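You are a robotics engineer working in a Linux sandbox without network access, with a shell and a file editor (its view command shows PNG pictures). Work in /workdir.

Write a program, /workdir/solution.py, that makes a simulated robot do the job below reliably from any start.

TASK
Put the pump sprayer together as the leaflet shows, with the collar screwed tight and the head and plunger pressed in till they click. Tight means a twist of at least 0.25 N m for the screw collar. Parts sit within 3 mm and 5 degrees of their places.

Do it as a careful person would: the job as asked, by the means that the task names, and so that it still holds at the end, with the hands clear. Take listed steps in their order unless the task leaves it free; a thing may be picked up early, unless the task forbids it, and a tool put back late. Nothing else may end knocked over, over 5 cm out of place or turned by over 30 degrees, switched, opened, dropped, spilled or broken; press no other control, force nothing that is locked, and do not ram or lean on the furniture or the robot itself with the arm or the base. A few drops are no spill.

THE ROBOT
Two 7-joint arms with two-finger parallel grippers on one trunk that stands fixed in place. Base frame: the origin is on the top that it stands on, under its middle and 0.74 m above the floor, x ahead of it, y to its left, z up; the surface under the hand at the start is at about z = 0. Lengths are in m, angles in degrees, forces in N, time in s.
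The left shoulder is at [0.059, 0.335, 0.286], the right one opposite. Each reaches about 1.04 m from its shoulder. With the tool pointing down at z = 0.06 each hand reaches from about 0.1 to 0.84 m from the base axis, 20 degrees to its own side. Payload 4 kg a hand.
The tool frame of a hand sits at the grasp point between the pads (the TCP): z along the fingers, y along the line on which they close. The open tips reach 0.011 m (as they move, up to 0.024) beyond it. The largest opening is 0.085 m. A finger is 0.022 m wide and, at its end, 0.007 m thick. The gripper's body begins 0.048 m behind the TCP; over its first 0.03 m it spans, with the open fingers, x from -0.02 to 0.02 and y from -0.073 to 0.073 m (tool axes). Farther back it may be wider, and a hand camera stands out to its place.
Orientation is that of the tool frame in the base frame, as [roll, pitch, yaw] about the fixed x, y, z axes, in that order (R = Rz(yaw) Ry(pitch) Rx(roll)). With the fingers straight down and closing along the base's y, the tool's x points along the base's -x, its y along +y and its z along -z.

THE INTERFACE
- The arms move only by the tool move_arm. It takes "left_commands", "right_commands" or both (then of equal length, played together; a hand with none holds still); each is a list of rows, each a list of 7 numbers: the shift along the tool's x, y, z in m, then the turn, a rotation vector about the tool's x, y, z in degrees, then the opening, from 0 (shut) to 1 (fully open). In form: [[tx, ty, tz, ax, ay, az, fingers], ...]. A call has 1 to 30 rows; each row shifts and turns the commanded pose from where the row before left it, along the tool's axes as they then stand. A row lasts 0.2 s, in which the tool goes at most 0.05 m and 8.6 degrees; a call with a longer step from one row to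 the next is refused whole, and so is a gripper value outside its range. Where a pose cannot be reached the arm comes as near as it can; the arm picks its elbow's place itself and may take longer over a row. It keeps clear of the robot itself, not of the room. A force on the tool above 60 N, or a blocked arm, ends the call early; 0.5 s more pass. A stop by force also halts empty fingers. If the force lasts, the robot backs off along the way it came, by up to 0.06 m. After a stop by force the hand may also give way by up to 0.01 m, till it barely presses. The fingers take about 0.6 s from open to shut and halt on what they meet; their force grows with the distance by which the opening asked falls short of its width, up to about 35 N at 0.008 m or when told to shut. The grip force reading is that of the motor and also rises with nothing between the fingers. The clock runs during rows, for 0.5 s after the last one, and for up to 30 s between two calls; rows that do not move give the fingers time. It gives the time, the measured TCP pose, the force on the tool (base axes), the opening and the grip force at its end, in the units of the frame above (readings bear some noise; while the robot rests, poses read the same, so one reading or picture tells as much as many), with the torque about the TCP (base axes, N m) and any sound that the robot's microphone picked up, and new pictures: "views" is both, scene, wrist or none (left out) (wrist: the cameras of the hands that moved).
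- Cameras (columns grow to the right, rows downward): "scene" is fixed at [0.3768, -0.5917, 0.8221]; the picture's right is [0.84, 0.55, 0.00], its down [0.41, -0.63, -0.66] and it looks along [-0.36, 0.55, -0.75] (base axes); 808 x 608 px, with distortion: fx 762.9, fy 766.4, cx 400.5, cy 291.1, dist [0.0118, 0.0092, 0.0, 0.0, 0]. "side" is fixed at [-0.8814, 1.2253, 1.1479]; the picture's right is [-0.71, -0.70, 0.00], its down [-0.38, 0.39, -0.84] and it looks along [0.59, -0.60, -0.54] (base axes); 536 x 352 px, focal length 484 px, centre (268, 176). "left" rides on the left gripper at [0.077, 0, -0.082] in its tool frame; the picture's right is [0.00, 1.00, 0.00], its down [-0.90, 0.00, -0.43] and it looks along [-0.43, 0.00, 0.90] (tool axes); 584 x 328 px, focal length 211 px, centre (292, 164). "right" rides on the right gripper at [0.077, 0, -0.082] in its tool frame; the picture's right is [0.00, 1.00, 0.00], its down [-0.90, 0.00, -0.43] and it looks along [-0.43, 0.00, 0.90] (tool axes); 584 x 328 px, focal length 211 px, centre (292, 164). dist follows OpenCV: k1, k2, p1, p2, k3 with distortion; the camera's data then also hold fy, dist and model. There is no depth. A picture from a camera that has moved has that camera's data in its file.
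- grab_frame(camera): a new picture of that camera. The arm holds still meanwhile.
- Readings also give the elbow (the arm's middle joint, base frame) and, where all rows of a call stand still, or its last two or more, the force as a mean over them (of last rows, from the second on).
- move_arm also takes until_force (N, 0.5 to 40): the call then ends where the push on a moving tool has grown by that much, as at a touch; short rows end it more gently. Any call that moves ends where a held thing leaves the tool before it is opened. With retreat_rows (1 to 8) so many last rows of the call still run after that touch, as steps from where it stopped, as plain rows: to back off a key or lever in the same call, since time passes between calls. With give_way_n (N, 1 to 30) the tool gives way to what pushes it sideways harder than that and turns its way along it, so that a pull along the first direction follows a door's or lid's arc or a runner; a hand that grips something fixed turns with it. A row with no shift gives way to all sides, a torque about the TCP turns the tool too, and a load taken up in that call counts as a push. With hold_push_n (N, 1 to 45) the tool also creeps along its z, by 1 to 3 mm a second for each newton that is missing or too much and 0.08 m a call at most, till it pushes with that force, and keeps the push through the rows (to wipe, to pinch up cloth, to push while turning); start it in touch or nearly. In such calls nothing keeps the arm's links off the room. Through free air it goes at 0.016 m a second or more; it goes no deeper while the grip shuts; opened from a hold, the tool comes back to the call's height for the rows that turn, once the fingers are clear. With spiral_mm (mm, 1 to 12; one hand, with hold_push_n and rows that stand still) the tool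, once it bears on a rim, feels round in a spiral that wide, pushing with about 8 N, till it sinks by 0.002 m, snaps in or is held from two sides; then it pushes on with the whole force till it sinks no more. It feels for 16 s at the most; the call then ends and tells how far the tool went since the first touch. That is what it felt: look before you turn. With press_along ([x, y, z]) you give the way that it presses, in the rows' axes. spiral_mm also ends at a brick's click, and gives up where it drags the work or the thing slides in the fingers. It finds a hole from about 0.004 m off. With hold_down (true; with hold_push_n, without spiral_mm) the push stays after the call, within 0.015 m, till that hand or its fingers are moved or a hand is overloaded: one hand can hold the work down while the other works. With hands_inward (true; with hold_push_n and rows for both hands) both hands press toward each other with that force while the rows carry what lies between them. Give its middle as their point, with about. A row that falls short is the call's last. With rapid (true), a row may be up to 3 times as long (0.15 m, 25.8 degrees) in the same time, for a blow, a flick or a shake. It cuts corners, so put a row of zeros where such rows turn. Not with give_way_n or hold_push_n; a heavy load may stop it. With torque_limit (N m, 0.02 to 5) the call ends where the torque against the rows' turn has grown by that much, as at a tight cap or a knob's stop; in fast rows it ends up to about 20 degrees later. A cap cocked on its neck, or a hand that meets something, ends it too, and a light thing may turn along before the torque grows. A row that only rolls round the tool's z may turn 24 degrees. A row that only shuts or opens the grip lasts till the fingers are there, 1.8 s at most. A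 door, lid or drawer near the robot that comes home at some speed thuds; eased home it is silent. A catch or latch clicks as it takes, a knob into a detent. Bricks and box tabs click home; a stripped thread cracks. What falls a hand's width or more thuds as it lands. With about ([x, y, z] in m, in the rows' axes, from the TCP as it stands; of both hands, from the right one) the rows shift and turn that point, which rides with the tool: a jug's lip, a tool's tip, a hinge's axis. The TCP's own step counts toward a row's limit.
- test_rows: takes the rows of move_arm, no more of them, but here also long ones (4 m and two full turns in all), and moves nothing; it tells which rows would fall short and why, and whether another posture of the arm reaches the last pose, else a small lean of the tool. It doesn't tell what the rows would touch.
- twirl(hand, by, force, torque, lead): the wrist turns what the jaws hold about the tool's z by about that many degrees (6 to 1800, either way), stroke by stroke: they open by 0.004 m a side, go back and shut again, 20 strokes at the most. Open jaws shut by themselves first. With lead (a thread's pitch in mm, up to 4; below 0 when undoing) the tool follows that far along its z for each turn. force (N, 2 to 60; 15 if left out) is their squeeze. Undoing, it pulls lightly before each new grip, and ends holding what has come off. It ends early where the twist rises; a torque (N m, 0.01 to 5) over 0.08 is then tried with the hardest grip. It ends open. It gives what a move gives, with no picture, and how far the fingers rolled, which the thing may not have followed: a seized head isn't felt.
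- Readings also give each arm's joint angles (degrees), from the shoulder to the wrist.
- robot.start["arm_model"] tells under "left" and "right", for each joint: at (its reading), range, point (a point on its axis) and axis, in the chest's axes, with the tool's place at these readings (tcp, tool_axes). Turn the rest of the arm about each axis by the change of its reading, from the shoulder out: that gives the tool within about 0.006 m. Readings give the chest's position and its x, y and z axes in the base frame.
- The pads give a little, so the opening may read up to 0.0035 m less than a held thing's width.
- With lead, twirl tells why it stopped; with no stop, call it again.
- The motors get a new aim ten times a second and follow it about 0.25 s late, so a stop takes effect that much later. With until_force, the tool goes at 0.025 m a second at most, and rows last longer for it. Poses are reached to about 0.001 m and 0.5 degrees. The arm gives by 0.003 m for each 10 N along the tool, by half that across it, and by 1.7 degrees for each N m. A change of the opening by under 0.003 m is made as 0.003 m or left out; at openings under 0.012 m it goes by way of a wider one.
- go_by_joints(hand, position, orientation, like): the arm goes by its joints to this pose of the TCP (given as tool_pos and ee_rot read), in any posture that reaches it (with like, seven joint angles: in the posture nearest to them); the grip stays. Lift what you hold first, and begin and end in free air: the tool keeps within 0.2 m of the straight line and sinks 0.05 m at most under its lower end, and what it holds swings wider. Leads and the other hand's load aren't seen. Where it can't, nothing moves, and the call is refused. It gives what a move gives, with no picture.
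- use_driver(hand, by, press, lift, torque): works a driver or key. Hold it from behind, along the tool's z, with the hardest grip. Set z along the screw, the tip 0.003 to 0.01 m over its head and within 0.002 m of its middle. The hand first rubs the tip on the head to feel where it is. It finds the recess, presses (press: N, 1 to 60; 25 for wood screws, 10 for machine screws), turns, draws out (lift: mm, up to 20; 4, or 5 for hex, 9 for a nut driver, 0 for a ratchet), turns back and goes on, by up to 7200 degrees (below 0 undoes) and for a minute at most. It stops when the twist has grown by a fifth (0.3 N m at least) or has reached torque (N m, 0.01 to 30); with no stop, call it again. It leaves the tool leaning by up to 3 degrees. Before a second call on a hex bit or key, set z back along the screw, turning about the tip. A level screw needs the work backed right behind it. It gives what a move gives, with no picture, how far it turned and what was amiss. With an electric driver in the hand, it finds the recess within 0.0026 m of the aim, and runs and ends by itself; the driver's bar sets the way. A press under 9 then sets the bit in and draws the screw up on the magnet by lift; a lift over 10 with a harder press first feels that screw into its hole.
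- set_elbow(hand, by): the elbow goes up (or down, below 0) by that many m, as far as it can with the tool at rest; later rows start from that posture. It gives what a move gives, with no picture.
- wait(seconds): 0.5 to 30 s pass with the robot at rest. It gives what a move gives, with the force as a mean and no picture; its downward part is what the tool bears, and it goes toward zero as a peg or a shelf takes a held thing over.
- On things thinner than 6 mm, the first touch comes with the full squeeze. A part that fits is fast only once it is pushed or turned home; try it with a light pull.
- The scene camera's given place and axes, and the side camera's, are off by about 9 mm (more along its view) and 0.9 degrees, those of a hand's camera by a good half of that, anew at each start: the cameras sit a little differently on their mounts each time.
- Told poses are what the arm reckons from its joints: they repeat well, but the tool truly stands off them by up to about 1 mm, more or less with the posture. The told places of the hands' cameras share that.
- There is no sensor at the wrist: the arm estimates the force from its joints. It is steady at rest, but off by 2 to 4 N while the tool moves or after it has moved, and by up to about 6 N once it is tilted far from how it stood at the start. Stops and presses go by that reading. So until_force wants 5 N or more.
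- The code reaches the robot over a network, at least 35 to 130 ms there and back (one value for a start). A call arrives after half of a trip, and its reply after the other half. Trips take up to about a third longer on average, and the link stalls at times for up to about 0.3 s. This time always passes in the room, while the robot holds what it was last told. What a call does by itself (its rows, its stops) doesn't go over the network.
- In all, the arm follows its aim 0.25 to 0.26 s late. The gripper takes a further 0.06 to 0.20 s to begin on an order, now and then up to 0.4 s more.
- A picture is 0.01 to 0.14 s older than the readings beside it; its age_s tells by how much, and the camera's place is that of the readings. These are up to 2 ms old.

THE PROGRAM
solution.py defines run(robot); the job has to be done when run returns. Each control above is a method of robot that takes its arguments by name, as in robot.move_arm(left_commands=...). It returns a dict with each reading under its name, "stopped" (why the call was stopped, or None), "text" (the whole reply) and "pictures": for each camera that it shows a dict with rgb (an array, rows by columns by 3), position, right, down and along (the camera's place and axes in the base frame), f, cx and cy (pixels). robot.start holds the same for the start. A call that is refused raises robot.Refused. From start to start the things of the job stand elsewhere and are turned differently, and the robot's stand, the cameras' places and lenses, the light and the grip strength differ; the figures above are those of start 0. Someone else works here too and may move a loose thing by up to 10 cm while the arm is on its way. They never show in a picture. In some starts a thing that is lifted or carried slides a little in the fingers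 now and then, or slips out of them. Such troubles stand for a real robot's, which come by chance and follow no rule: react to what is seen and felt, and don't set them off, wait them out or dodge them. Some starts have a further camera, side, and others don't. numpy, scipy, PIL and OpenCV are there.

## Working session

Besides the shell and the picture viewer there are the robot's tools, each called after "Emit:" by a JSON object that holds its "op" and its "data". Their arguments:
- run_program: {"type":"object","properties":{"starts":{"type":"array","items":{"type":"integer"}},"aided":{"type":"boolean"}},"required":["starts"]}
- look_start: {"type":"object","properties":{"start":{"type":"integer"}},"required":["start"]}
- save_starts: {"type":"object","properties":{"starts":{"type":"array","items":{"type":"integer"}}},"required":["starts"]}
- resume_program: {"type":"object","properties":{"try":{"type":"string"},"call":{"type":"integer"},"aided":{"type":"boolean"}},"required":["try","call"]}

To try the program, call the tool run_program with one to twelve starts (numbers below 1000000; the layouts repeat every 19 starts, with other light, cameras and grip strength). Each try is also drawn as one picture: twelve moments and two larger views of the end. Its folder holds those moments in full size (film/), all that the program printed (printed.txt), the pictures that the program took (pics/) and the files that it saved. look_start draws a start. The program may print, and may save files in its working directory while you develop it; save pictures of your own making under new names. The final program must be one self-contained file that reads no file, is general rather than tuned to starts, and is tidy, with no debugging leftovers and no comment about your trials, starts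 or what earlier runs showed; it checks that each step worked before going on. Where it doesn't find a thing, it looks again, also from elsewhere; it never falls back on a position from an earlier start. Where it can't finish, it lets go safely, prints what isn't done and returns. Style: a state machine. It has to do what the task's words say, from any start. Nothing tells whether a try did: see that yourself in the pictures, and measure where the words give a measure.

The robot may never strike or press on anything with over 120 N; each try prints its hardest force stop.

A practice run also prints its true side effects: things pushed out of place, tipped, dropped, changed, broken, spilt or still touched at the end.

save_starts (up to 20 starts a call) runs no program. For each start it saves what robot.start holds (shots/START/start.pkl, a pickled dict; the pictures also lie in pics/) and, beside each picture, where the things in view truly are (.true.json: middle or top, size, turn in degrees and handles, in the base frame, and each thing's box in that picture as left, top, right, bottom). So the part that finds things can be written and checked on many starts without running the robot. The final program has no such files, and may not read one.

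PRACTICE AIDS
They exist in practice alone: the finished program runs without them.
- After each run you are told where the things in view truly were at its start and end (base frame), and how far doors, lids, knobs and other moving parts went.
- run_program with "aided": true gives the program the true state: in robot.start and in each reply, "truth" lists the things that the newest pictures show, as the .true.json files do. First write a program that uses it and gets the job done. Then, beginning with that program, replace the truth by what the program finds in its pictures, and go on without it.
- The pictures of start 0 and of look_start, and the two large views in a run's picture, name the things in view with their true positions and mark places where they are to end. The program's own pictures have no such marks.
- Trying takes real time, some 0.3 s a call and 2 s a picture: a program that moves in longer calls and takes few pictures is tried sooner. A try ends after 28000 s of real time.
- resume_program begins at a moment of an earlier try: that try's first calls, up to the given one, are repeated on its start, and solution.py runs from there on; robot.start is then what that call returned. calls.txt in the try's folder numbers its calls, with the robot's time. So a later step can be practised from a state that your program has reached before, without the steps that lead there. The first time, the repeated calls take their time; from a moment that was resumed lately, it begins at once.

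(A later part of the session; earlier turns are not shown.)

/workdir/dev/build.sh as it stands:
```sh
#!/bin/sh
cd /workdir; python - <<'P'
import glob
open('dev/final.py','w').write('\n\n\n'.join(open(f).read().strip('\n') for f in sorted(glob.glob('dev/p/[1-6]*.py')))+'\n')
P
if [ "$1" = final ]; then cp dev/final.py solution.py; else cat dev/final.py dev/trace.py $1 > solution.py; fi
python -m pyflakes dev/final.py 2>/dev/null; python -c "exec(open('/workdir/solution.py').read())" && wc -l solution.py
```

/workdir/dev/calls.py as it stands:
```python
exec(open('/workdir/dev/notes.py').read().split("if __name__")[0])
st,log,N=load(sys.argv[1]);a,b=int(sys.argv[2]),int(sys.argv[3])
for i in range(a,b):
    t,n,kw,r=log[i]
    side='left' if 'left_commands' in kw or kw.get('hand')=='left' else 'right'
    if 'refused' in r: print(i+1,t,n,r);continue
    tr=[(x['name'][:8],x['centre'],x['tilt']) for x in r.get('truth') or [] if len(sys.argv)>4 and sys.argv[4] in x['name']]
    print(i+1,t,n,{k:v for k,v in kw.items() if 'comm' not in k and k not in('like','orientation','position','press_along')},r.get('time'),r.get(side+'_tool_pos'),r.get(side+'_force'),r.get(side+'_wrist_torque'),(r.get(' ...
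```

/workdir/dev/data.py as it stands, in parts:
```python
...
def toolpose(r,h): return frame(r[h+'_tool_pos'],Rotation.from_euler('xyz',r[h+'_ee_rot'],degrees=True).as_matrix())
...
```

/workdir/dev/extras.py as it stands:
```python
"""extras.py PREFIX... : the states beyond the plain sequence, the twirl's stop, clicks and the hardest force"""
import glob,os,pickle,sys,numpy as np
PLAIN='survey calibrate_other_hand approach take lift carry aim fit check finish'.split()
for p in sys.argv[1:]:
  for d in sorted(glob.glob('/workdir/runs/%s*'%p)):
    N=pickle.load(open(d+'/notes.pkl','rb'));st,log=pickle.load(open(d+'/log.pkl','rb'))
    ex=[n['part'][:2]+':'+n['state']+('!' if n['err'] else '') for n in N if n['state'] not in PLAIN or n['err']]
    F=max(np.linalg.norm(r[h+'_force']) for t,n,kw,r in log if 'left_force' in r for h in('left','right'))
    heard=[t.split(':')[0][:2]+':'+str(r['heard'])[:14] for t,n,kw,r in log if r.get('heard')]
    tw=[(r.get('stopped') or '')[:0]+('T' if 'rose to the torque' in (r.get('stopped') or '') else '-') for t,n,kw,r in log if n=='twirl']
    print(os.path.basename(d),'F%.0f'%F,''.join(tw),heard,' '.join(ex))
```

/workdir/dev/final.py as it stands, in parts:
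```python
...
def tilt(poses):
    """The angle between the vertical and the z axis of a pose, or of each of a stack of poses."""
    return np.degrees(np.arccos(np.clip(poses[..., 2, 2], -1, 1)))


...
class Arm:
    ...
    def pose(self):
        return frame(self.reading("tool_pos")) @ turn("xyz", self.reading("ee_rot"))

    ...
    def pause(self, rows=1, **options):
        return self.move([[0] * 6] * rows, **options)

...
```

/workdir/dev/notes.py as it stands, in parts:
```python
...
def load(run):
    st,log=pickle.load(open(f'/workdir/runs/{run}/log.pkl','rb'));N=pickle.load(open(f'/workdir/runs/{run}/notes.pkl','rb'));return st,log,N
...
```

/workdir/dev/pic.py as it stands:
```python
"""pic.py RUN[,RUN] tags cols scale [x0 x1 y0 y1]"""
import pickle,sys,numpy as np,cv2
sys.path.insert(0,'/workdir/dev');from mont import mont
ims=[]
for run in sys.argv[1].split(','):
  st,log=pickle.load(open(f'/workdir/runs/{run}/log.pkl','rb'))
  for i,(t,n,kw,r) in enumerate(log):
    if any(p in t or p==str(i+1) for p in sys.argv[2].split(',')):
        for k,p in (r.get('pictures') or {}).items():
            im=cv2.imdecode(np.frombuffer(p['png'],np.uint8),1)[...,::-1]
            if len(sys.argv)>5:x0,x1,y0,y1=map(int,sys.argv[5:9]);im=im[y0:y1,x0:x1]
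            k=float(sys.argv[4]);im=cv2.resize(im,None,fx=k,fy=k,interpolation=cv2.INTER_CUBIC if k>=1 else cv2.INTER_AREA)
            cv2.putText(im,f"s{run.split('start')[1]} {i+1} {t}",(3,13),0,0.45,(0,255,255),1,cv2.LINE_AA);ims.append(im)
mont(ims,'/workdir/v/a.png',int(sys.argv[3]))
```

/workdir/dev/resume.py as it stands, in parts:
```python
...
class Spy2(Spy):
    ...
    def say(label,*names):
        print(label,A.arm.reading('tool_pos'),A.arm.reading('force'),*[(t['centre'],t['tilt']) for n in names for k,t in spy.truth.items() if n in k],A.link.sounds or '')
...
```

Emit:
{"op": "run_program", "data": {"starts": [712,713,714,715,716,717,718,719,720,721,722,723]}}

```text
start 712: the program ran to its end; ended at 633 s after 191 calls; force stops 0; side effects: none; picture: runs/067_start712/film.png
truly, at the start (base frame, m): neck seal middle [0.145, 0.13, 0.006], turned -110.0 degrees; pump barrel middle [0.23, 0.17, 0.092], turned -90.0 degrees; screw collar middle [0.036, -0.176, 0.011], turned -91.0 degrees; sprayer head middle [0.25, -0.348, 0.025], turned -90.0 degrees; pump plunger middle [0.23, 0.11, 0.099], turned -90.0 degrees; sprayer leaflet middle [0.503, -0.011, 0.133], turned -98.0 degrees; sprayer bottle middle [0.21, -0.1, 0.069], turned -90.0 degrees; hose clip box middle [0.59, -0.59, 0.026], turned -99.0 degrees
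truly, at the end (base frame, m): neck seal middle [0.211, -0.1, 0.127], turned -121.0 degrees; pump barrel middle [0.211, -0.1, 0.095], turned -90.0 degrees; screw collar middle [0.21, -0.1, 0.13], turned -68.0 degrees; sprayer head middle [0.211, -0.098, 0.157], turned -90.0 degrees; pump plunger middle [0.211, -0.1, 0.142], turned -102.0 degrees
lift (plunger): it has slipped out of the fingers
The sprayer is assembled.

start 713: the program ran to its end; ended at 590 s after 185 calls; force stops 0; side effects: none; picture: runs/067_start713/film.png
truly, at the start (base frame, m): neck seal middle [0.139, 0.11, 0.006], turned -58.0 degrees; pump barrel middle [0.23, 0.27, 0.092], turned -90.0 degrees; screw collar middle [0.11, -0.227, 0.011], turned -52.0 degrees; sprayer head middle [0.25, -0.248, 0.025], turned -90.0 degrees; pump plunger middle [0.23, 0.21, 0.099], turned -90.0 degrees; sprayer leaflet middle [0.531, 0.068, 0.133], turned -90.0 degrees; sprayer bottle middle [0.21, 0.0, 0.069], turned -90.0 degrees
truly, at the end (base frame, m): neck seal middle [0.21, -0.001, 0.127], turned -80.0 degrees; pump barrel middle [0.21, -0.001, 0.095], turned -90.0 degrees; screw collar middle [0.21, 0.0, 0.13], turned -57.0 degrees; sprayer head middle [0.21, 0.001, 0.157], turned -90.0 degrees; pump plunger middle [0.21, -0.001, 0.142], turned -119.0 degrees; glass polish tub middle [0.58, 0.52, 0.045], turned -72.0 degrees
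take (seal): it is not where it was last seen
The sprayer is assembled.

start 714: the program ran to its end; ended at 624 s after 187 calls; force stops 0; side effects: none; picture: runs/067_start714/film.png
truly, at the start (base frame, m): neck seal middle [0.168, 0.168, 0.006], turned -108.0 degrees; pump barrel middle [0.23, 0.27, 0.092], turned -90.0 degrees; screw collar middle [0.129, -0.101, 0.011], turned -94.0 degrees; sprayer head middle [0.25, -0.248, 0.025], turned -90.0 degrees; pump plunger middle [0.23, 0.21, 0.099], turned -90.0 degrees; sprayer leaflet middle [0.404, -0.103, 0.133], turned -90.0 degrees; sprayer bottle middle [0.21, 0.0, 0.069], turned -90.0 degrees
truly, at the end (base frame, m): neck seal middle [0.21, -0.001, 0.127], turned -122.0 degrees; pump barrel middle [0.21, -0.001, 0.095], turned -89.0 degrees; screw collar middle [0.21, 0.0, 0.13], turned -98.0 degrees; sprayer head middle [0.21, 0.001, 0.156], turned -90.0 degrees; pump plunger middle [0.21, -0.001, 0.142], turned -119.0 degrees; glass polish tub middle [0.58, 0.52, 0.045], turned -72.0 degrees
The sprayer is assembled.

start 715: the program ran to its end; ended at 599 s after 190 calls; force stops 0; side effects: none; picture: runs/067_start715/film.png
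truly, at the start (base frame, m): pump barrel middle [0.23, 0.27, 0.092], turned -90.0 degrees; screw collar middle [0.034, -0.103, 0.011], turned -82.0 degrees; sprayer head middle [0.25, -0.248, 0.025], turned -90.0 degrees; pump plunger middle [0.23, 0.21, 0.099], turned -90.0 degrees; sprayer leaflet middle [0.452, -0.031, 0.133], turned -74.0 degrees; sprayer bottle middle [0.21, 0.0, 0.069], turned -90.0 degrees
truly, at the end (base frame, m): pump barrel middle [0.211, 0.0, 0.095], turned -89.0 degrees; screw collar middle [0.21, 0.0, 0.13], turned -66.0 degrees; sprayer head middle [0.211, 0.002, 0.156], turned -90.0 degrees; pump plunger middle [0.211, 0.0, 0.142], turned -121.0 degrees; glass polish tub middle [0.58, 0.52, 0.045], turned -72.0 degrees
approach (seal): it is not where it was last seen
The sprayer is assembled.

start 716: the program ran to its end; ended at 586 s after 177 calls; force stops 0; side effects: none; picture: runs/067_start716/film.png
truly, at the start (base frame, m): neck seal middle [0.115, 0.158, 0.006], turned -56.0 degrees; pump barrel middle [0.23, 0.27, 0.092], turned -90.0 degrees; screw collar middle [0.167, -0.179, 0.011], turned -122.0 degrees; sprayer head middle [0.25, -0.248, 0.025], turned -90.0 degrees; pump plunger middle [0.23, 0.21, 0.099], turned -90.0 degrees; sprayer leaflet middle [0.482, 0.116, 0.133], turned -72.0 degrees; sprayer bottle middle [0.21, 0.0, 0.069], turned -90.0 degrees
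truly, at the end (base frame, m): neck seal middle [0.209, 0.0, 0.127], turned -81.0 degrees; pump barrel middle [0.209, 0.0, 0.095], turned -88.0 degrees; screw collar middle [0.21, 0.0, 0.13], turned -126.0 degrees; sprayer head middle [0.209, 0.002, 0.157], turned -90.0 degrees; pump plunger middle [0.209, 0.0, 0.142], turned -119.0 degrees; glass polish tub middle [0.58, 0.52, 0.045], turned -72.0 degrees
The sprayer is assembled.

start 717: the program ran to its end; ended at 574 s after 179 calls; force stops 0; side effects: none; picture: runs/067_start717/film.png
truly, at the start (base frame, m): neck seal middle [0.13, 0.23, 0.006], turned -97.0 degrees; pump barrel middle [0.23, 0.27, 0.092], turned -90.0 degrees; screw collar middle [0.111, -0.144, 0.011], turned -113.0 degrees; sprayer head middle [0.25, -0.248, 0.025], turned -90.0 degrees; pump plunger middle [0.23, 0.21, 0.099], turned -90.0 degrees; glass polish tub middle [0.58, 0.52, 0.045], turned -72.0 degrees; sprayer leaflet middle [0.394, 0.057, 0.133], turned -90.0 degrees; sprayer bottle middle [0.21, 0.0, 0.069], turned -90.0 degrees
truly, at the end (base frame, m): neck seal middle [0.211, 0.001, 0.127], turned -118.0 degrees; pump barrel middle [0.211, 0.001, 0.095], turned -89.0 degrees; screw collar middle [0.21, 0.0, 0.13], turned -96.0 degrees; sprayer head middle [0.211, 0.003, 0.157], turned -91.0 degrees; pump plunger middle [0.211, 0.001, 0.142], turned -121.0 degrees; glass polish tub middle [0.58, 0.52, 0.045], turned -72.0 degrees
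The sprayer is assembled.

start 718: the program ran to its end; ended at 622 s after 190 calls; force stops 0; side effects: none; picture: runs/067_start718/film.png
truly, at the start (base frame, m): neck seal middle [0.152, 0.093, 0.006], turned -56.0 degrees; pump barrel middle [0.23, 0.22, 0.092], turned -90.0 degrees; screw collar middle [0.05, -0.132, 0.011], turned -96.0 degrees; sprayer head middle [0.25, -0.298, 0.025], turned -90.0 degrees; pump plunger middle [0.23, 0.16, 0.099], turned -90.0 degrees; sprayer leaflet middle [0.418, -0.059, 0.133], turned -81.0 degrees; sprayer bottle middle [0.21, -0.05, 0.069], turned -90.0 degrees
truly, at the end (base frame, m): neck seal middle [0.21, -0.051, 0.127], turned -70.0 degrees; pump barrel middle [0.21, -0.051, 0.095], turned -82.0 degrees; screw collar middle [0.21, -0.05, 0.13], turned -68.0 degrees; sprayer head middle [0.21, -0.049, 0.157], turned -90.0 degrees; pump plunger middle [0.21, -0.051, 0.142], turned -120.0 degrees
approach (collar): it is not where it was last seen
The sprayer is assembled.

start 719: the program ran to its end; ended at 684 s after 223 calls; force stops 0; side effects: none; picture: runs/067_start719/film.png
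truly, at the start (base frame, m): neck seal middle [0.038, 0.217, 0.006], turned -113.0 degrees; pump barrel middle [0.23, 0.27, 0.092], turned -90.0 degrees; screw collar middle [0.034, -0.193, 0.011], turned -76.0 degrees; sprayer head middle [0.25, -0.248, 0.025], turned -90.0 degrees; pump plunger middle [0.23, 0.21, 0.099], turned -90.0 degrees; sprayer leaflet middle [0.451, -0.062, 0.133], turned -73.0 degrees; sprayer bottle middle [0.21, 0.0, 0.069], turned -90.0 degrees
truly, at the end (base frame, m): neck seal middle [0.209, 0.0, 0.127], turned 30.0 degrees; pump barrel middle [0.209, -0.001, 0.095], turned 172.0 degrees; screw collar middle [0.21, 0.0, 0.13], turned -63.0 degrees; sprayer head middle [0.209, 0.001, 0.157], turned -90.0 degrees; pump plunger middle [0.209, -0.001, 0.142], turned -128.0 degrees; glass polish tub middle [0.58, 0.52, 0.045], turned -72.0 degrees
check (seal): it is not on the bottle
aim (head): it has slid in the fingers
aim (head): it has slid in the fingers
The sprayer is assembled.

start 720: the program ran to its end; ended at 582 s after 177 calls; force stops 0; side effects: none; picture: runs/067_start720/film.png
truly, at the start (base frame, m): neck seal middle [0.141, 0.185, 0.006], turned -93.0 degrees; pump barrel middle [0.23, 0.27, 0.092], turned -90.0 degrees; screw collar middle [0.166, -0.161, 0.011], turned -62.0 degrees; sprayer head middle [0.25, -0.248, 0.025], turned -90.0 degrees; pump plunger middle [0.23, 0.21, 0.099], turned -90.0 degrees; sprayer leaflet middle [0.479, -0.026, 0.133], turned -71.0 degrees; sprayer bottle middle [0.21, 0.0, 0.069], turned -90.0 degrees
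truly, at the end (base frame, m): neck seal middle [0.21, -0.001, 0.127], turned -99.0 degrees; pump barrel middle [0.211, -0.001, 0.095], turned -89.0 degrees; screw collar middle [0.21, 0.0, 0.13], turned -66.0 degrees; sprayer head middle [0.211, 0.001, 0.157], turned -90.0 degrees; pump plunger middle [0.211, -0.001, 0.142], turned -120.0 degrees; glass polish tub middle [0.58, 0.52, 0.045], turned -72.0 degrees
The sprayer is assembled.

start 721: the program ran to its end; ended at 564 s after 173 calls; force stops 0; side effects: none; picture: runs/067_start721/film.png
truly, at the start (base frame, m): neck seal middle [0.039, 0.197, 0.006], turned -101.0 degrees; pump barrel middle [0.23, 0.27, 0.092], turned -90.0 degrees; screw collar middle [0.089, -0.159, 0.011], turned -78.0 degrees; sprayer head middle [0.25, -0.248, 0.025], turned -90.0 degrees; pump plunger middle [0.23, 0.21, 0.099], turned -90.0 degrees; glass polish tub middle [0.58, 0.52, 0.045], turned -72.0 degrees; sprayer leaflet middle [0.453, 0.074, 0.133], turned -109.0 degrees; sprayer bottle middle [0.21, 0.0, 0.069], turned -90.0 degrees
truly, at the end (base frame, m): neck seal middle [0.21, -0.001, 0.127], turned -124.0 degrees; pump barrel middle [0.21, -0.001, 0.095], turned -89.0 degrees; screw collar middle [0.21, 0.0, 0.13], turned -63.0 degrees; sprayer head middle [0.21, 0.001, 0.156], turned -90.0 degrees; pump plunger middle [0.21, -0.001, 0.142], turned -120.0 degrees; glass polish tub middle [0.58, 0.52, 0.045], turned -72.0 degrees
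The sprayer is assembled.

start 722: the program ran to its end; ended at 639 s after 199 calls; force stops 0; side effects: none; picture: runs/067_start722/film.png
truly, at the start (base frame, m): neck seal middle [0.061, 0.23, 0.006], turned -125.0 degrees; pump barrel middle [0.18, 0.32, 0.092], turned -90.0 degrees; screw collar middle [0.074, -0.215, 0.011], turned -102.0 degrees; sprayer head middle [0.2, -0.198, 0.025], turned -90.0 degrees; pump plunger middle [0.18, 0.26, 0.099], turned -90.0 degrees; sprayer leaflet middle [0.372, -0.073, 0.133], turned -87.0 degrees; glass polish tub middle [0.53, 0.57, 0.045], turned -72.0 degrees; sprayer bottle middle [0.16, 0.05, 0.069], turned -90.0 degrees
truly, at the end (base frame, m): neck seal middle [0.161, 0.049, 0.127], turned -146.0 degrees; pump barrel middle [0.161, 0.049, 0.095], turned -89.0 degrees; screw collar middle [0.16, 0.05, 0.13], turned -106.0 degrees; sprayer head middle [0.161, 0.051, 0.157], turned -90.0 degrees; pump plunger middle [0.161, 0.049, 0.142], turned -100.0 degrees; glass polish tub middle [0.53, 0.57, 0.045], turned -72.0 degrees
take (seal): it is not where it was last seen
The sprayer is assembled.

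start 723: the program ran to its end; ended at 612 s after 189 calls; force stops 0; side effects: none; picture: runs/067_start723/film.png
truly, at the start (base frame, m): neck seal middle [0.095, 0.188, 0.006], turned -88.0 degrees; pump barrel middle [0.23, 0.27, 0.092], turned -90.0 degrees; screw collar middle [0.131, -0.245, 0.011], turned -59.0 degrees; sprayer head middle [0.25, -0.248, 0.025], turned -90.0 degrees; pump plunger middle [0.23, 0.21, 0.099], turned -90.0 degrees; sprayer leaflet middle [0.476, -0.063, 0.133], turned -97.0 degrees; sprayer bottle middle [0.21, 0.0, 0.069], turned -90.0 degrees; glass polish tub middle [0.58, 0.52, 0.045], turned -72.0 degrees
truly, at the end (base frame, m): neck seal middle [0.211, 0.0, 0.127], turned -113.0 degrees; pump barrel middle [0.211, -0.001, 0.095], turned -86.0 degrees; screw collar middle [0.21, 0.0, 0.13], turned -37.0 degrees; sprayer head middle [0.211, 0.001, 0.157], turned -90.0 degrees; pump plunger middle [0.211, -0.001, 0.142], turned -120.0 degrees; glass polish tub middle [0.58, 0.52, 0.045], turned -72.0 degrees
take (collar): it is not where it was last seen
The sprayer is assembled.
```

```bash
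cd /workdir; export OMP_NUM_THREADS=1; python dev/extras.py 067; python dev/notes.py 067_start719 | cut -c1-150; python dev/calls.py 067_start719 44 62 | cut -c1-200;  python dev/pic.py 067_start719 seal:take,seal:check,seal:search,seal:inspect 3 1.0
```

```text
067_start712 F29 -T ['he:snap', 'pl:snap'] co:tighten pl:lift! pl:recover pl:search
067_start713 F27 -T ['he:snap', 'pl:snap'] se:take! se:recover se:search co:tighten
067_start714 F25 -T ['he:snap', 'pl:snap'] se:coax co:tighten
067_start715 F31 -T ['he:snap', 'pl:snap'] se:approach! se:recover se:search co:tighten
067_start716 F31 -T ['he:snap', 'pl:snap'] co:tighten
067_start717 F31 -T ['he:snap', 'pl:snap'] co:tighten
067_start718 F23 -T ['he:snap', 'pl:snap'] co:approach! co:recover co:search co:tighten
067_start719 F25 -T ['se:thud', 'he:snap', 'pl:snap'] se:check! se:recover se:search se:inspect co:tighten he:aim! he:recover he:aim! he:recover
067_start720 F25 -T ['he:snap', 'pl:snap'] co:tighten
067_start721 F26 -T ['he:snap', 'pl:snap'] co:tighten
067_start722 F26 -T ['he:snap', 'pl:snap'] se:take! se:recover se:search co:tighten
067_start723 F25 -T ['he:snap', 'pl:snap'] co:take! co:recover co:search co:tighten
18 62s cpu23 l seal survey est [0.042 0.219 0.006] t0 0.69 0.64 0.87 1.0 0.9 0.74 0.8 0.82 0.57 
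35 146s cpu6 r seal calibrate_other_hand est [0.041 0.219 0.006] t0 
38 156s cpu1 r seal approach est [0.038 0.217 0.006] t0 
42 161s cpu0 r seal take est [0.037 0.217 0.006] t0 
43 164s cpu0 r seal lift est [0.037 0.217 0.066] t0 
45 167s cpu0 r seal carry est [0.21 0.   0.16] t0 
47 169s cpu0 r seal aim est [ 0.21  -0.     0.139] t0 
50 173s cpu0 r seal fit est [0.21  0.    0.123] t0 
55 197s cpu1 r seal check est [0.21  0.    0.123] t0 0.04 it is not on the bottle
57 200s cpu0 r seal recover est [0.21  0.    0.123] t0 
62 219s cpu1 r seal search est [ 0.169 -0.082  0.006] t0 0.04 0.59 
71 250s cpu3 r seal inspect est [ 0.17  -0.082  0.01 ] t19 0.88 
81 276s cpu3 l seal approach est [ 0.17  -0.082  0.01 ] t19 
85 281s cpu0 l seal take est [ 0.17  -0.082  0.01 ] t19 
86 284s cpu0 l seal lift est [ 0.17  -0.081  0.068] t19 
89 288s cpu0 l seal carry est [ 0.21  -0.001  0.159] t0 
91 290s cpu0 l seal aim est [ 0.211 -0.     0.139] t0 
94 294s cpu0 l seal fit est [ 0.21  -0.     0.132] t0 
99 311s cpu1 l seal check est [ 0.211 -0.     0.126] t0 0.71 
102 321s cpu2 l barrel approach est [0.231 0.27  0.092] t0 
106 326s cpu0 l barrel take est [0.231 0.27  0.092] t0 
107 332s cpu0 l barrel lift est [0.231 0.27  0.227] t0 
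111 338s cpu1 l barrel carry est [0.213 0.002 0.234] t1 0.65 
113 340s cpu0 l barrel aim est [ 0.21  -0.     0.215] t0 
118 368s cpu0 l barrel fit est [0.208 0.    0.092] t0 
123 383s cpu1 l barrel check est [ 0.207 -0.001  0.094] t0 0.79 
127 396s cpu2 l collar approach est [ 0.033 -0.193  0.011] t0 0.75 
131 402s cpu0 l collar take est [ 0.033 -0.193  0.011] t0 
132 405s cpu0 l collar lift est [ 0.034 -0.193  0.071] t0 
135 409s cpu1 l collar carry est [ 0.207 -0.001  0.209] t0 0.76 
137 411s cpu0 l collar aim est [ 0.207 -0.     0.189] t0 
142 418s cpu0 l collar fit est [ 0.21  -0.001  0.139] t0 
147 433s cpu1 l collar check est [ 0.21  -0.001  0.138] t0 0.76 
155 536s cpu0 l collar tighten est [ 0.21  -0.001  0.138] t0 
162 554s cpu1 l collar check est [ 0.21  -0.001  0.129] t0 0.77 
165 563s cpu1 l head approach est [ 0.249 -0.249  0.024] t0 0.87 
169 569s cpu0 l head take est [ 0.249 -0.249  0.025] t0 
170 572s cpu0 l head lift est [ 0.249 -0.249  0.084] t0 
173 576s cpu1 l head carry est [0.209 0.    0.213] t0 0.84 
176 580s cpu1 l head aim est [0.209 0.    0.192] t0 0.8 it has slid in the fingers
177 582s cpu0 l head recover est [0.21  0.001 0.214] t0 
180 585s cpu1 l head carry est [0.21  0.    0.214] t1 0.82 
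183 589s cpu1 l head aim est [0.209 0.    0.192] t0 0.78 it has slid in the fingers
184 591s cpu0 l head recover est [0.209 0.    0.214] t0 
187 594s cpu1 l head carry est [ 0.209 -0.     0.213] t1 0.8 
189 597s cpu0 l head aim est [0.21  0.    0.193] t0 
193 604s cpu0 l head fit est [ 0.209 -0.001  0.153] t1 
198 620s cpu2 l head check est [0.209 0.    0.156] t1 0.85 
201 631s cpu2 l plunger approach est [0.23  0.21  0.099] t0 0.81 
205 637s cpu0 l plunger take est [0.231 0.21  0.099] t0 
206 642s cpu0 l plunger lift est [0.231 0.21  0.209] t0 
208 645s cpu0 l plunger carry est [0.211 0.001 0.256] t3 0.75 
211 648s cpu0 l plunger aim est [ 0.209 -0.001  0.236] t0 0.84 
215 658s cpu0 l plunger fit est [ 0.209 -0.002  0.141] t0 
220 676s cpu1 l plunger check est [ 0.209 -0.002  0.142] t0 1.04 
223 684s cpu0 l plunger finish est [ 0.209 -0.002  0.142] t0 
45 seal:carry move_arm {} 167.1 [0.2098, 0.0002, 0.1808] [0.1, 1.5, 0.1] [-0.13, 0.14, -0.11]   []
46 seal:aim move_arm {} 168.0 [0.2097, -0.0001, 0.1673] [0.0, 1.3, 0.0] [-0.32, 0.12, -0.05]   []
47 seal:aim move_arm {'until_force': 7} 168.9 [0.2098, -0.0002, 0.1599] [-0.1, 2.0, -1.2] [-0.16, 0.13, 0.02]   []
48 seal:fit move_arm {'until_force': 7} 170.3 [0.2097, 0.0002, 0.144] [-1.8, 0.9, 0.0] [-0.22, -0.11, 0.07]   []
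49 seal:fit move_arm {} 172.1 [0.2093, 0.0002, 0.1429] [-0.7, 1.4, -1.0] [-0.16, 0.0, -0.07]   []
50 seal:fit move_arm {} 173.3 [0.2092, -0.0, 0.2038] [-0.2, 0.0, -1.7] [-0.01, 0.1, -0.18]  thud []
51 seal:check go_by_joints {'hand': 'right'} 184.1 [0.2098, 0.0, 0.175] [-0.6, 1.2, -1.7] [-0.12, -0.08, -0.11]   []
52 seal:check move_arm {} 185.4 [0.2098, 0.0, 0.175] [-0.6, 1.3, -1.7] [-0.13, -0.08, -0.11]   []
53 seal:check move_arm {'views': 'wrist'} 186.2 [0.2098, 0.0, 0.175] [-0.7, 1.3, -1.7] [-0.14, -0.08, -0.12]   []
54 seal:check go_by_joints {'hand': 'right'} 196.0 [0.2096, -0.0, 0.1742] [0.6, 0.6, -0.2] [-0.22, 0.24, -0.16]   []
55 seal:check move_arm {'views': 'wrist'} 196.8 [0.2096, -0.0, 0.1743] [0.7, 0.5, -0.2] [-0.21, 0.25, -0.16]   []
56 seal:recover move_arm {} 198.4 [0.2096, -0.0, 0.1742] [0.8, 0.4, -0.8] [-0.05, 0.26, -0.17]   []
57 seal:recover move_arm {} 199.6 [0.2099, -0.0005, 0.2346] [-0.2, 1.3, -0.9] [-0.12, 0.08, -0.04]   []
58 seal:search go_by_joints {'hand': 'right'} 208.1 [0.2207, -0.0002, 0.3601] [-0.7, 0.7, -1.8] [-0.05, -0.06, -0.16]   []
59 seal:search move_arm {} 209.4 [0.2206, -0.0002, 0.36] [-0.8, 0.7, -1.7] [-0.05, -0.08, -0.17]   []
60 seal:search move_arm {'views': 'wrist'} 210.2 [0.2206, -0.0002, 0.36] [-0.8, 0.6, -1.8] [-0.03, -0.07, -0.16]   []
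61 seal:search go_by_joints {'hand': 'right'} 218.4 [0.1996, 0.0004, 0.3601] [-1.1, 0.8, -0.9] [-0.05, -0.24, 0.04]   []
62 seal:search move_arm {'views': 'wrist'} 219.2 [0.1996, 0.0004, 0.36] [-1.1, 0.8, -0.8] [-0.05, -0.23, 0.04]   []
```

View /workdir/v/a.png

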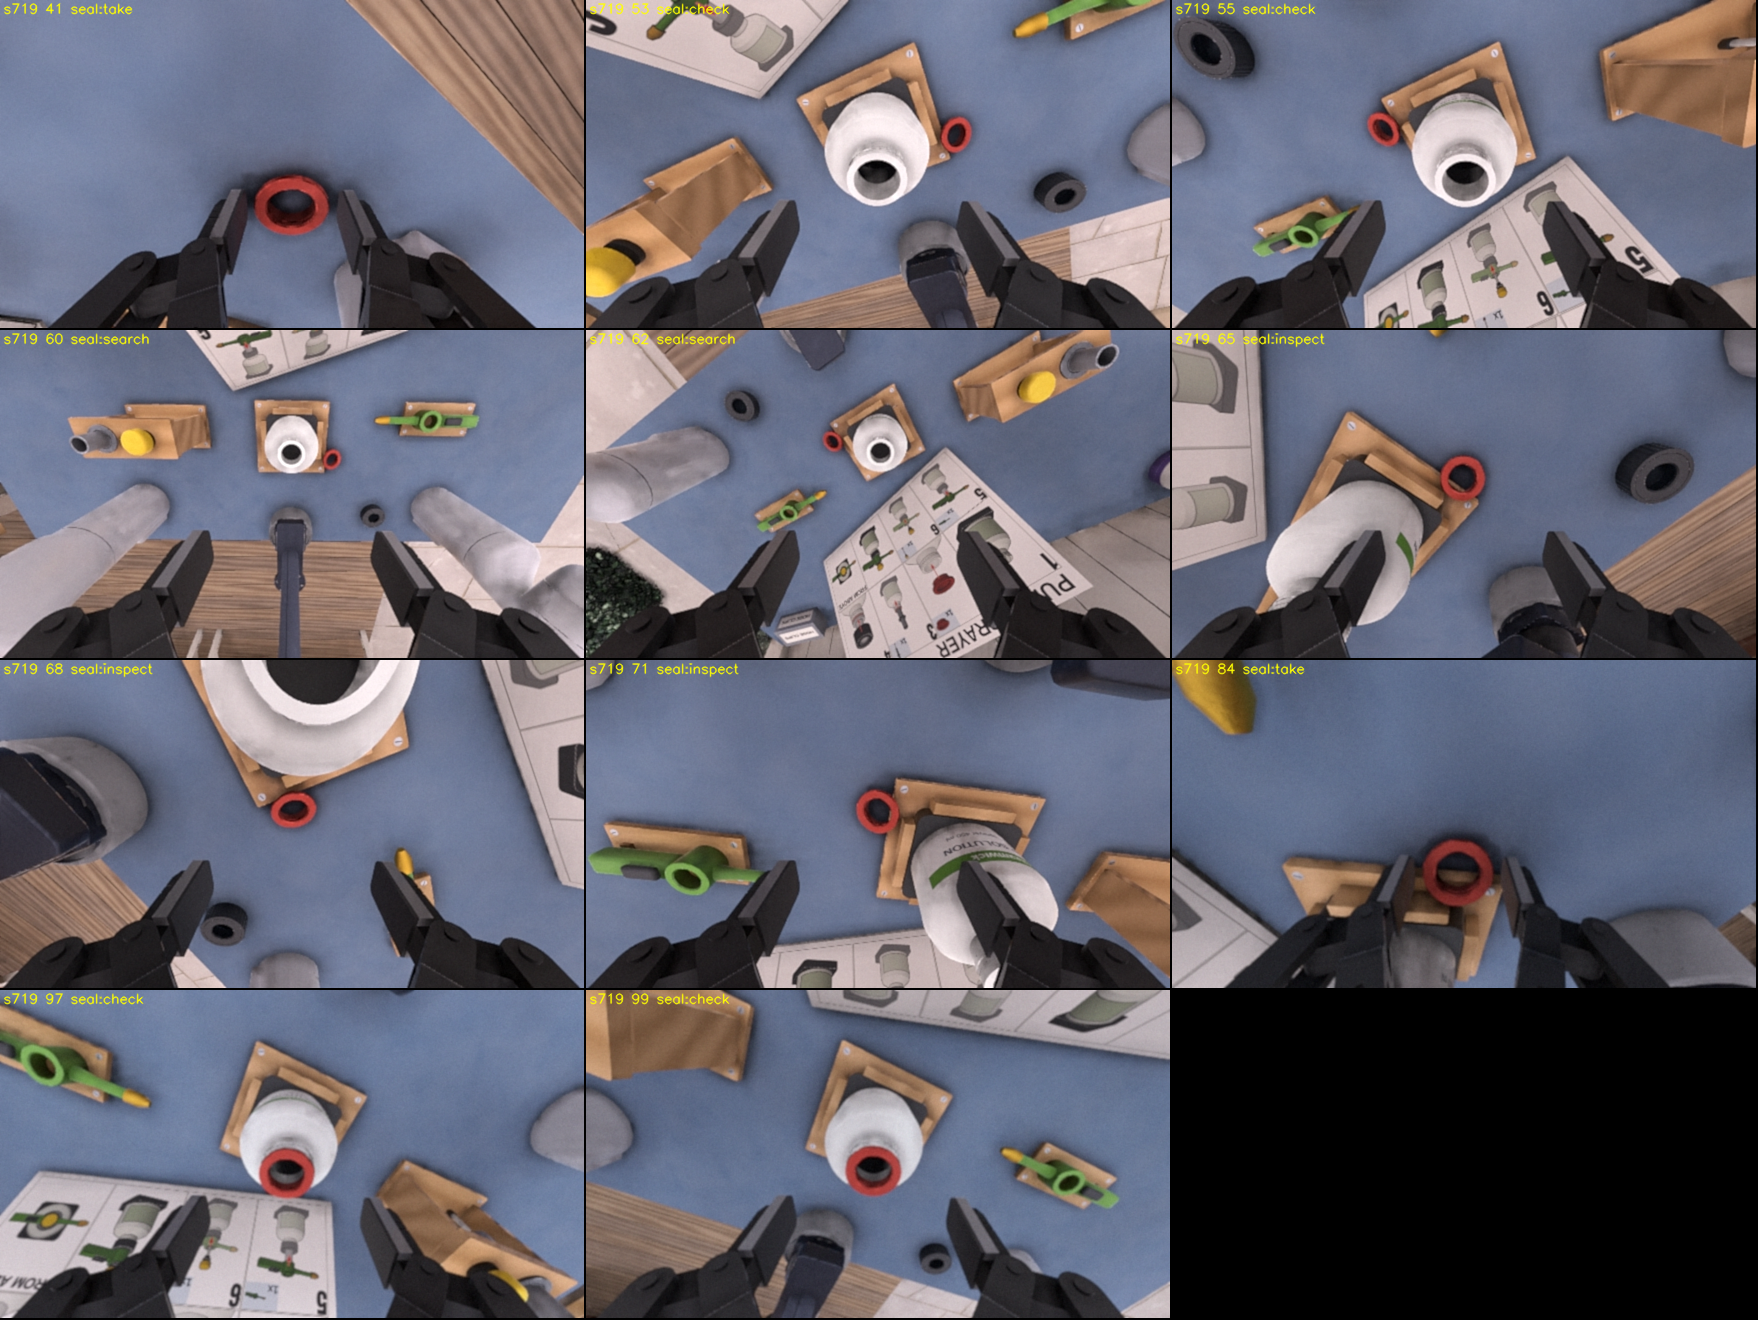

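```bash
cd /workdir; export OMP_NUM_THREADS=1; cat > /tmp/t.py <<'E'
exec(open('/workdir/dev/notes.py').read().split("if __name__")[0])
st,log,N=load('067_start719')
for i in list(range(38,51))+list(range(82,95)):
    t,n,kw,r=log[i];h='right' if i<70 else 'left'
    print(i+1,t,r[h+'_tool_pos'],r[h+'_ee_rot'],r[h+'_gripper_width'],r[h+'_grip_force'],r[h+'_force'],r.get('stopped'))
import glob,os
for d in sorted(glob.glob('/workdir/runs/06[67]_*')+glob.glob('/workdir/runs/05[1-4]_*')):
    st,log=pickle.load(open(d+'/log.pkl','rb'))
    for t,n,kw,r in log:
        if t=='seal:fit':
            h='right' if 'right_commands' in kw else 'left'
            print(os.path.basename(d),r[h+'_tool_pos'][2],round(180-float(tilt(toolpose(r,h)))),r[h+'_gripper_width'],r[h+'_grip_force'],bool(r['stopped']),end=' | ');break
E
python /tmp/t.py
```

```text
39 seal:take [0.0364, 0.2155, 0.0588] [-179.8, 4.8, -144.7] 0.0519 0.1 [0.8, 2.3, -0.6] None
40 seal:take [0.0369, 0.2165, 0.0262] [179.9, 5.2, -145.2] 0.0519 0.0 [0.0, 0.2, 0.4] None
41 seal:take [0.0368, 0.2166, 0.0266] [179.9, 5.2, -145.2] 0.0519 0.0 [-0.1, 0.2, 0.4] None
42 seal:take [0.0371, 0.2165, 0.0266] [179.9, 5.2, -145.2] 0.0187 36.3 [0.0, -0.1, 0.5] None
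43 seal:lift [0.037, 0.2168, 0.0866] [179.9, 5.3, -145.2] 0.0187 36.4 [-0.8, 1.0, -2.1] None
44 seal:carry [0.2101, -0.0002, 0.2203] [-179.9, 5.0, -176.4] 0.0143 31.6 [0.9, 1.1, -1.2] None
45 seal:carry [0.2098, 0.0002, 0.1808] [179.7, 5.3, -175.8] 0.0136 29.3 [0.1, 1.5, 0.1] None
46 seal:aim [0.2097, -0.0001, 0.1673] [-179.6, 5.3, -176.3] 0.0132 29.4 [0.0, 1.3, 0.0] None
47 seal:aim [0.2098, -0.0002, 0.1599] [179.6, 5.1, -176.4] 0.0141 32.3 [-0.1, 2.0, -1.2] None
48 seal:fit [0.2097, 0.0002, 0.144] [-179.6, 5.2, -175.8] 0.0141 32.2 [-1.8, 0.9, 0.0] None
49 seal:fit [0.2093, 0.0002, 0.1429] [-179.7, 5.1, -176.3] 0.0631 0.1 [-0.7, 1.4, -1.0] None
50 seal:fit [0.2092, -0.0, 0.2038] [179.9, 5.3, -176.3] 0.0524 0.0 [-0.2, 0.0, -1.7] None
51 seal:check [0.2098, 0.0, 0.175] [-179.8, -0.2, -23.7] 0.0524 0.0 [-0.6, 1.2, -1.7] None
83 seal:take [0.1708, -0.0871, 0.0311] [-179.2, 8.9, -85.0] 0.0524 0.0 [0.6, -2.2, 0.8] None
84 seal:take [0.1703, -0.0867, 0.0312] [-179.2, 8.9, -85.0] 0.0524 0.1 [0.2, -2.1, 0.7] None
85 seal:take [0.1701, -0.0872, 0.0325] [-179.2, 8.8, -84.5] 0.018 36.7 [-0.4, -2.6, 3.6] None
86 seal:lift [0.1704, -0.0867, 0.0909] [-179.2, 8.9, -84.5] 0.018 36.9 [-0.7, -0.2, 0.0] None
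87 seal:carry [0.17, -0.0866, 0.1313] [-179.2, 8.8, -84.5] 0.018 36.4 [1.2, -0.5, 0.3] None
88 seal:carry [0.2091, 0.0021, 0.2237] [180.0, -10.2, -75.5] 0.018 37.0 [0.4, -2.5, 0.6] None
89 seal:carry [0.2093, 0.0019, 0.1825] [-180.0, -10.7, -75.5] 0.018 37.1 [0.8, -0.2, 0.1] None
90 seal:aim [0.2092, 0.0011, 0.1701] [-180.0, -10.6, -75.5] 0.018 36.7 [0.5, -1.0, -0.1] None
91 seal:aim [0.2101, 0.0023, 0.1617] [179.9, -10.2, -76.0] 0.018 37.0 [-1.0, -1.3, 0.8] None
92 seal:fit [0.2097, 0.002, 0.1547] [-180.0, -10.2, -75.5] 0.018 37.0 [0.9, -1.5, 2.2] stopped in row 4 (left hand): the force on the tool changed by as much as was asked; the commanded pose now lies on the row's line, as far along as the tool got
93 seal:fit [0.2097, 0.002, 0.1546] [-180.0, -10.2, -75.5] 0.0519 0.0 [1.1, -1.9, 0.4] None
94 seal:fit [0.2091, 0.0029, 0.2146] [-180.0, -10.2, -75.6] 0.0519 0.0 [0.6, -1.9, 0.0] None
95 seal:check [0.2097, -0.0007, 0.1826] [180.0, -0.2, -156.2] 0.0519 0.0 [-0.3, -1.4, 0.0] None
051_start500 0.1543 5 0.0184 38.0 True | 051_start501 0.1533 1 0.0181 34.9 True | 051_start502 0.1535 0 0.0179 33.2 True | 051_start503 0.1558 15 0.018 32.6 True | 051_start504 0.1533 0 0.0179 41.9 True | 051_start505 0.1553 31 0.0184 36.3 True | 051_start506 0.1535 0 0.0179 30.6 True | 051_start507 0.1536 0 0.0185 43.7 True | 051_start508 0.1548 20 0.0184 39.6 True | 051_start509 0.154 5 0.0181 43.7 True | 051_start510 0.1545 10 0.018 36.8 True | 051_start511 0.1575 10 0.0179 42.6 True | 052_start512 0.1527 0 0.0184 34.7 True | 052_start513 0.1569 15 0.0185 35.9 True | 052_start514 0.1527 0 0.0181 32.7 True | 052_start515 0.1534 0 0.0189 43.2 True | 052_start516 0.1534 5 0.0184 43.9 True | 052_start517 0.155 11 0.0182 43.3 True | 052_start518 0.1549 10 0.018 35.2 True | 052_start519 0.1545 10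 0.0185 29.8 True | 052_start520 0.1533 0 0.0179 35.9 True | 052_start521 0.1547 25 0.018 38.9 True | 052_start522 0.1549 15 0.0185 35.6 True | 052_start523 0.1531 0 0.0182 35.3 True | 053_start600 0.155 30 0.0187 41.9 True | 053_start601 0.1538 0 0.0188 35.8 True | 053_start602 0.1532 0 0.018 37.8 True | 053_start603 0.1567 20 0.0188 34.6 True | 053_start604 0.1537 5 0.018 38.1 True | 053_start605 0.1557 5 0.0188 35.1 True | 053_start606 0.1552 15 0.0184 30.1 True | 053_start607 0.153 0 0.0188 37.3 True | 053_start608 0.1551 15 0.0188 37.7 True | 053_start609 0.153 0 0.018 32.6 True | 053_start611 0.1541 5 0.0189 38.3 True | 054_start610 0.154 0 0.0184 31.6 True | 054_start612 0.1538 5 0.0181 32.2 True | 054_start613 0.1545 10 0.0188 28.0 True | 054_start614 0.1539 5 0.018 36.7 True | 054_start615 0.1535 0 0.018 36.3 True | 054_start616 0.1555 25 0.0188 36.0 True | 054_start617 0.1543 10 0.018 31.5 True | 054_start618 0.1536 0 0.018 43.9 True | 054_start619 0.1564 25 0.0184 28.7 True | 054_start620 0.1529 0 0.0184 29.0 True | 054_start621 0.1535 0 0.0189 33.0 True | 066_start700 0.1541 5 0.0187 28.6 True | 066_start701 0.1529 0 0.0187 42.0 True | 066_start702 0.1537 0 0.0187 37.7 True | 066_start703 0.155 15 0.0185 30.6 True | 066_start704 0.1533 0 0.018 44.0 True | 066_start705 0.1533 0 0.0189 37.2 True | 066_start706 0.1533 0 0.0189 28.0 True | 066_start707 0.154 5 0.018 39.9 True | 066_start708 0.1545 10 0.018 31.6 True | 066_start709 0.1539 5 0.0184 30.6 True | 066_start710 0.1533 0 0.0178 44.3 True | 066_start711 0.1532 0 0.0185 33.8 True | 067_start712 0.1543 10 0.0175 43.5 True | 067_start713 0.1567 15 0.0184 38.8 True | 067_start714 0.1557 25 0.0179 28.9 True | 067_start715 0.1536 5 0.0188 40.9 True | 067_start716 0.1532 0 0.0184 36.9 True | 067_start717 0.1551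 20 0.0183 42.7 True | 067_start718 0.1534 0 0.0184 36.6 True | 067_start719 0.144 5 0.0141 32.2 False | 067_start720 0.1533 0 0.0189 35.6 True | 067_start721 0.1527 0 0.0188 34.1 True | 067_start722 0.1535 0 0.0188 38.7 True | 067_start723 0.1533 0 0.0179 35.8 True | 
```

```bash
cd /workdir; export OMP_NUM_THREADS=1; cat > /tmp/g.py <<'E'
def go(A,spy,say):
    A.arm.pause(views='both');say('start','seal','bottle');print(A.arm.width,(A.arm.pose@A.grip)[:3,3])
    st=A.put_back
    while A.done==0:
        nm=st.__name__;st=st();A.arm.pause(views='wrist');say(nm,'seal');print(A.arm.width)
E
python dev/resume.py 067_start719 45 /tmp/g.py
```

```text
1845 solution.py
```

Emit:
{"op": "resume_program", "data": {"try": "067_start719", "call": 45, "aided": true}}

```text
start 719: the program crashed; ended at 266 s after 41 calls; force stops 0; side effects: none; picture: runs/068_start719/film.png
truly, at the start (base frame, m): neck seal middle [0.038, 0.217, 0.006], turned -113.0 degrees; pump barrel middle [0.23, 0.27, 0.092], turned -90.0 degrees; screw collar middle [0.034, -0.193, 0.011], turned -76.0 degrees; sprayer head middle [0.25, -0.248, 0.025], turned -90.0 degrees; pump plunger middle [0.23, 0.21, 0.099], turned -90.0 degrees; sprayer leaflet middle [0.451, -0.062, 0.133], turned -73.0 degrees; sprayer bottle middle [0.21, 0.0, 0.069], turned -90.0 degrees
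truly, at the end (base frame, m): neck seal middle [0.072, 0.225, 0.006], turned -141.0 degrees; pump barrel middle [0.23, 0.27, 0.092], turned -90.0 degrees; screw collar middle [0.034, -0.193, 0.011], turned -76.0 degrees; sprayer head middle [0.25, -0.248, 0.025], turned -90.0 degrees; pump plunger middle [0.23, 0.21, 0.099], turned -90.0 degrees; sprayer bottle middle [0.21, 0.0, 0.069], turned -90.0 degrees; sprayer leaflet middle [0.451, -0.062, 0.133], turned -73.0 degrees
start [0.2097, 0.0001, 0.1813] [0.2, 1.4, -0.1] ([0.208, 0.0, 0.202], 5) ([0.21, 0.0, 0.069], 0) 
0.0141 [2.09830210e-01 1.85948090e-04 1.66700812e-01]
put_back [0.0365, 0.2157, 0.0862] [0.6, 1.0, -1.3] ([0.078, 0.21, 0.006], 180) 
0.0519
search [0.2496, 0.1704, 0.3602] [-0.9, 1.7, -1.9] ([0.078, 0.21, 0.006], 180) 
0.0847
inspect [0.081, 0.2112, 0.2959] [-1.1, -1.1, 0.5] ([0.078, 0.21, 0.006], 180) 
0.0851
approach [0.0862, 0.1981, 0.0899] [0.6, 0.7, 0.1] ([0.078, 0.21, 0.006], 180) 
0.0524
approach [0.0916, 0.193, 0.0889] [0.5, 1.7, 1.1] ([0.078, 0.21, 0.006], 180) 
0.0524
Traceback (most recent call last):
  File "solution.py", line 1838, in run
    try: go(A,spy,say)
         ~~^^^^^^^^^^^
  File "solution.py", line 1845, in go
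    nm=st.__name__;st=st();A.arm.pause(views='wrist');say(nm,'seal');print(A.arm.width)
                      ~~^^
  File "solution.py", line 1793, in g
    try: return fn(self)
                ~~^^^^^^
  File "solution.py", line 1549, in take
    raise Setback("the fingers closed on nothing")
<run_path>.Setback: the fingers closed on nothing
```

```bash
cd /workdir; export OMP_NUM_THREADS=1; python dev/pic.py 068_start719 1 2 2.5 170 420 120 300
```

```text
(no output)
```

View /workdir/v/a.png

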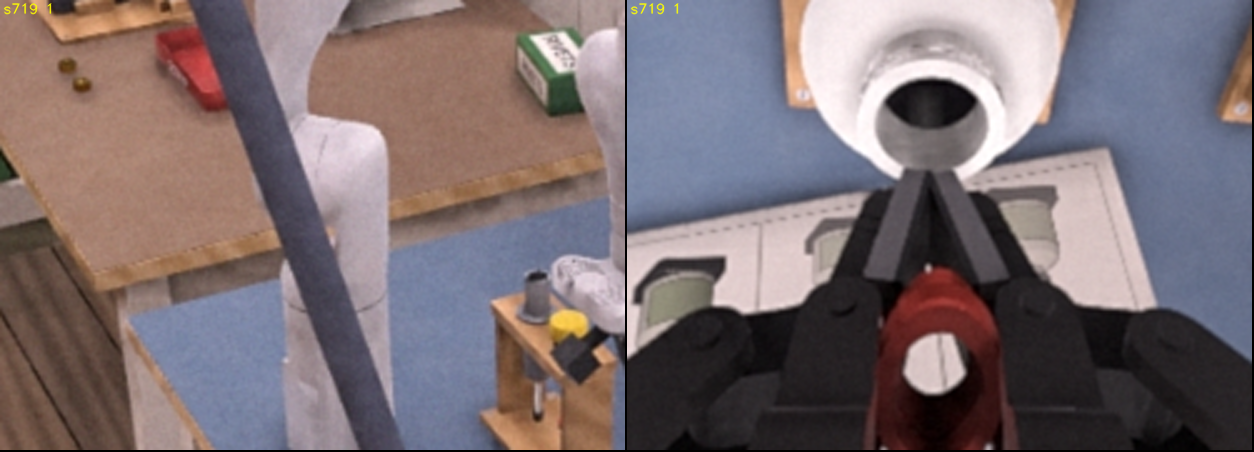

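```bash
cd /workdir; export OMP_NUM_THREADS=1; cat > /tmp/t.py <<'E'
exec(open('/workdir/dev/notes.py').read().split("if __name__")[0])
st,log,N=load('068_start719')
for i in list(range(0,9))+list(range(30,41)):
    t,n,kw,r=log[i];h='right'
    print(i+1,t,r[h+'_tool_pos'],r[h+'_ee_rot'],r[h+'_gripper_width'],r[h+'_grip_force'],r[h+'_force'],(r.get('stopped') or '')[:30],r.get('heard'),[(x['centre'],x['tilt']) for x in r.get('truth') or [] if 'seal' in x['name']])
for n in N:print(n['state'],n['table']['seal'][:3,3],tilt(n['table']['seal']),n['scores'])
E
python /tmp/t.py; python dev/pic.py 068_start719 seal:take,seal:approach 2 2.5 170 420 100 300
```

```text
1  [0.2097, 0.0001, 0.1813] [179.7, 5.3, -175.8] 0.0141 31.8 [0.2, 1.4, -0.1]  None [([0.208, 0.0, 0.202], 5)]
2 seal:put_back [0.2104, 0.0003, 0.2204] [179.7, 5.2, -175.9] 0.0136 31.3 [0.0, 2.5, -2.1]  None [([0.209, 0.0, 0.241], 6)]
3 seal:put_back [0.0371, 0.2167, 0.0863] [-179.9, 5.1, -145.4] 0.0141 33.2 [-0.4, 0.3, -1.3]  None [([0.036, 0.216, 0.108], 6)]
4 seal:put_back [0.037, 0.2162, 0.0261] [-180.0, 5.2, -144.9] 0.0132 31.1 [-0.4, 0.7, -0.2]  None [([0.035, 0.215, 0.047], 6)]
5 seal:put_back [0.0372, 0.2162, 0.0261] [-180.0, 5.2, -144.9] 0.0519 0.0 [-0.4, 0.7, 0.0]  None [([0.08, 0.212, 0.013], 159)]
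6 seal:put_back [0.0364, 0.2157, 0.0867] [179.9, 5.2, -145.0] 0.0519 0.1 [0.5, 0.9, -1.1]  None [([0.078, 0.21, 0.006], 180)]
7 seal:put_back [0.0365, 0.2157, 0.0862] [180.0, 5.2, -144.9] 0.0519 0.0 [0.6, 1.0, -1.3]  None [([0.078, 0.21, 0.006], 180)]
8 seal:search [0.2204, -0.0001, 0.3602] [-179.9, 0.0, 0.1] 0.0519 0.1 [-0.8, 2.5, -0.9]  None [([0.078, 0.21, 0.006], 180)]
9 seal:search [0.2203, -0.0, 0.3602] [-179.9, 0.0, 0.2] 0.0847 0.1 [-0.8, 2.4, -1.0]  None [([0.078, 0.21, 0.006], 180)]
31 seal:approach [0.3001, -0.5997, 0.3802] [179.9, -0.3, -44.9] 0.0847 0.0 [-0.3, 2.2, -1.0]  None [([0.078, 0.21, 0.006], 180)]
32 seal:approach [0.3001, -0.5997, 0.3802] [179.9, -0.3, -44.9] 0.0847 0.0 [-0.2, 2.2, -0.9]  None [([0.078, 0.21, 0.006], 180)]
33 seal:approach [0.3001, -0.5997, 0.3802] [179.9, -0.3, -44.9] 0.0847 0.0 [-0.3, 2.1, -0.9]  None [([0.078, 0.21, 0.006], 180)]
34 seal:approach [0.3001, -0.5997, 0.3802] [179.9, -0.3, -44.9] 0.0847 0.1 [-0.2, 2.2, -1.0]  None [([0.078, 0.21, 0.006], 180)]
35 seal:approach [0.3001, -0.5997, 0.3802] [179.9, -0.3, -44.9] 0.0847 0.0 [-0.2, 2.3, -1.0]  None [([0.078, 0.21, 0.006], 180)]
36 seal:approach [0.3001, -0.5997, 0.3802] [179.9, -0.3, -44.9] 0.0847 0.0 [-0.2, 2.3, -1.0]  None [([0.078, 0.21, 0.006], 180)]
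37 seal:approach [0.3, -0.5997, 0.3802] [179.9, -0.3, -44.9] 0.0847 0.1 [-0.2, 2.2, -0.9]  None [([0.078, 0.21, 0.006], 180)]
38 seal:take [0.3, -0.5997, 0.3802] [179.9, -0.3, -44.9] 0.0847 0.1 [-0.3, 2.2, -1.0]  None [([0.078, 0.21, 0.006], 180)]
39 seal:take [0.3001, -0.5997, 0.3802] [179.9, -0.3, -44.9] 0.0847 0.1 [-0.1, 2.3, -1.0]  None [([0.078, 0.21, 0.006], 180)]
40 seal:take [0.3, -0.5997, 0.3802] [179.9, -0.3, -44.9] 0.0847 0.0 [-0.3, 2.3, -1.0]  None [([0.078, 0.21, 0.006], 180)]
41 seal:take [0.3001, -0.5997, 0.3802] [179.9, -0.3, -44.9] 0.0847 0.1 [-0.1, 2.2, -1.0]  None [([0.072, 0.225, 0.006], 180)]
put_back [0.0373 0.2164 0.012 ] 0.0 []
search [0.0805 0.211  0.012 ] 0.0 [('sighting', 0.04), ('find_loose', 0.54), ('sighting', 0.04), ('find_loose', 0.6)]
inspect [0.0785 0.2094 0.0034] 168.78503267010922 [('find_loose', 0.66)]
approach [0.0824 0.2039 0.0034] 168.78503267010922 []
approach [0.0833 0.2068 0.0034] 168.78503267010922 []
take [0.084  0.2091 0.0034] 168.78503267010922 []
```

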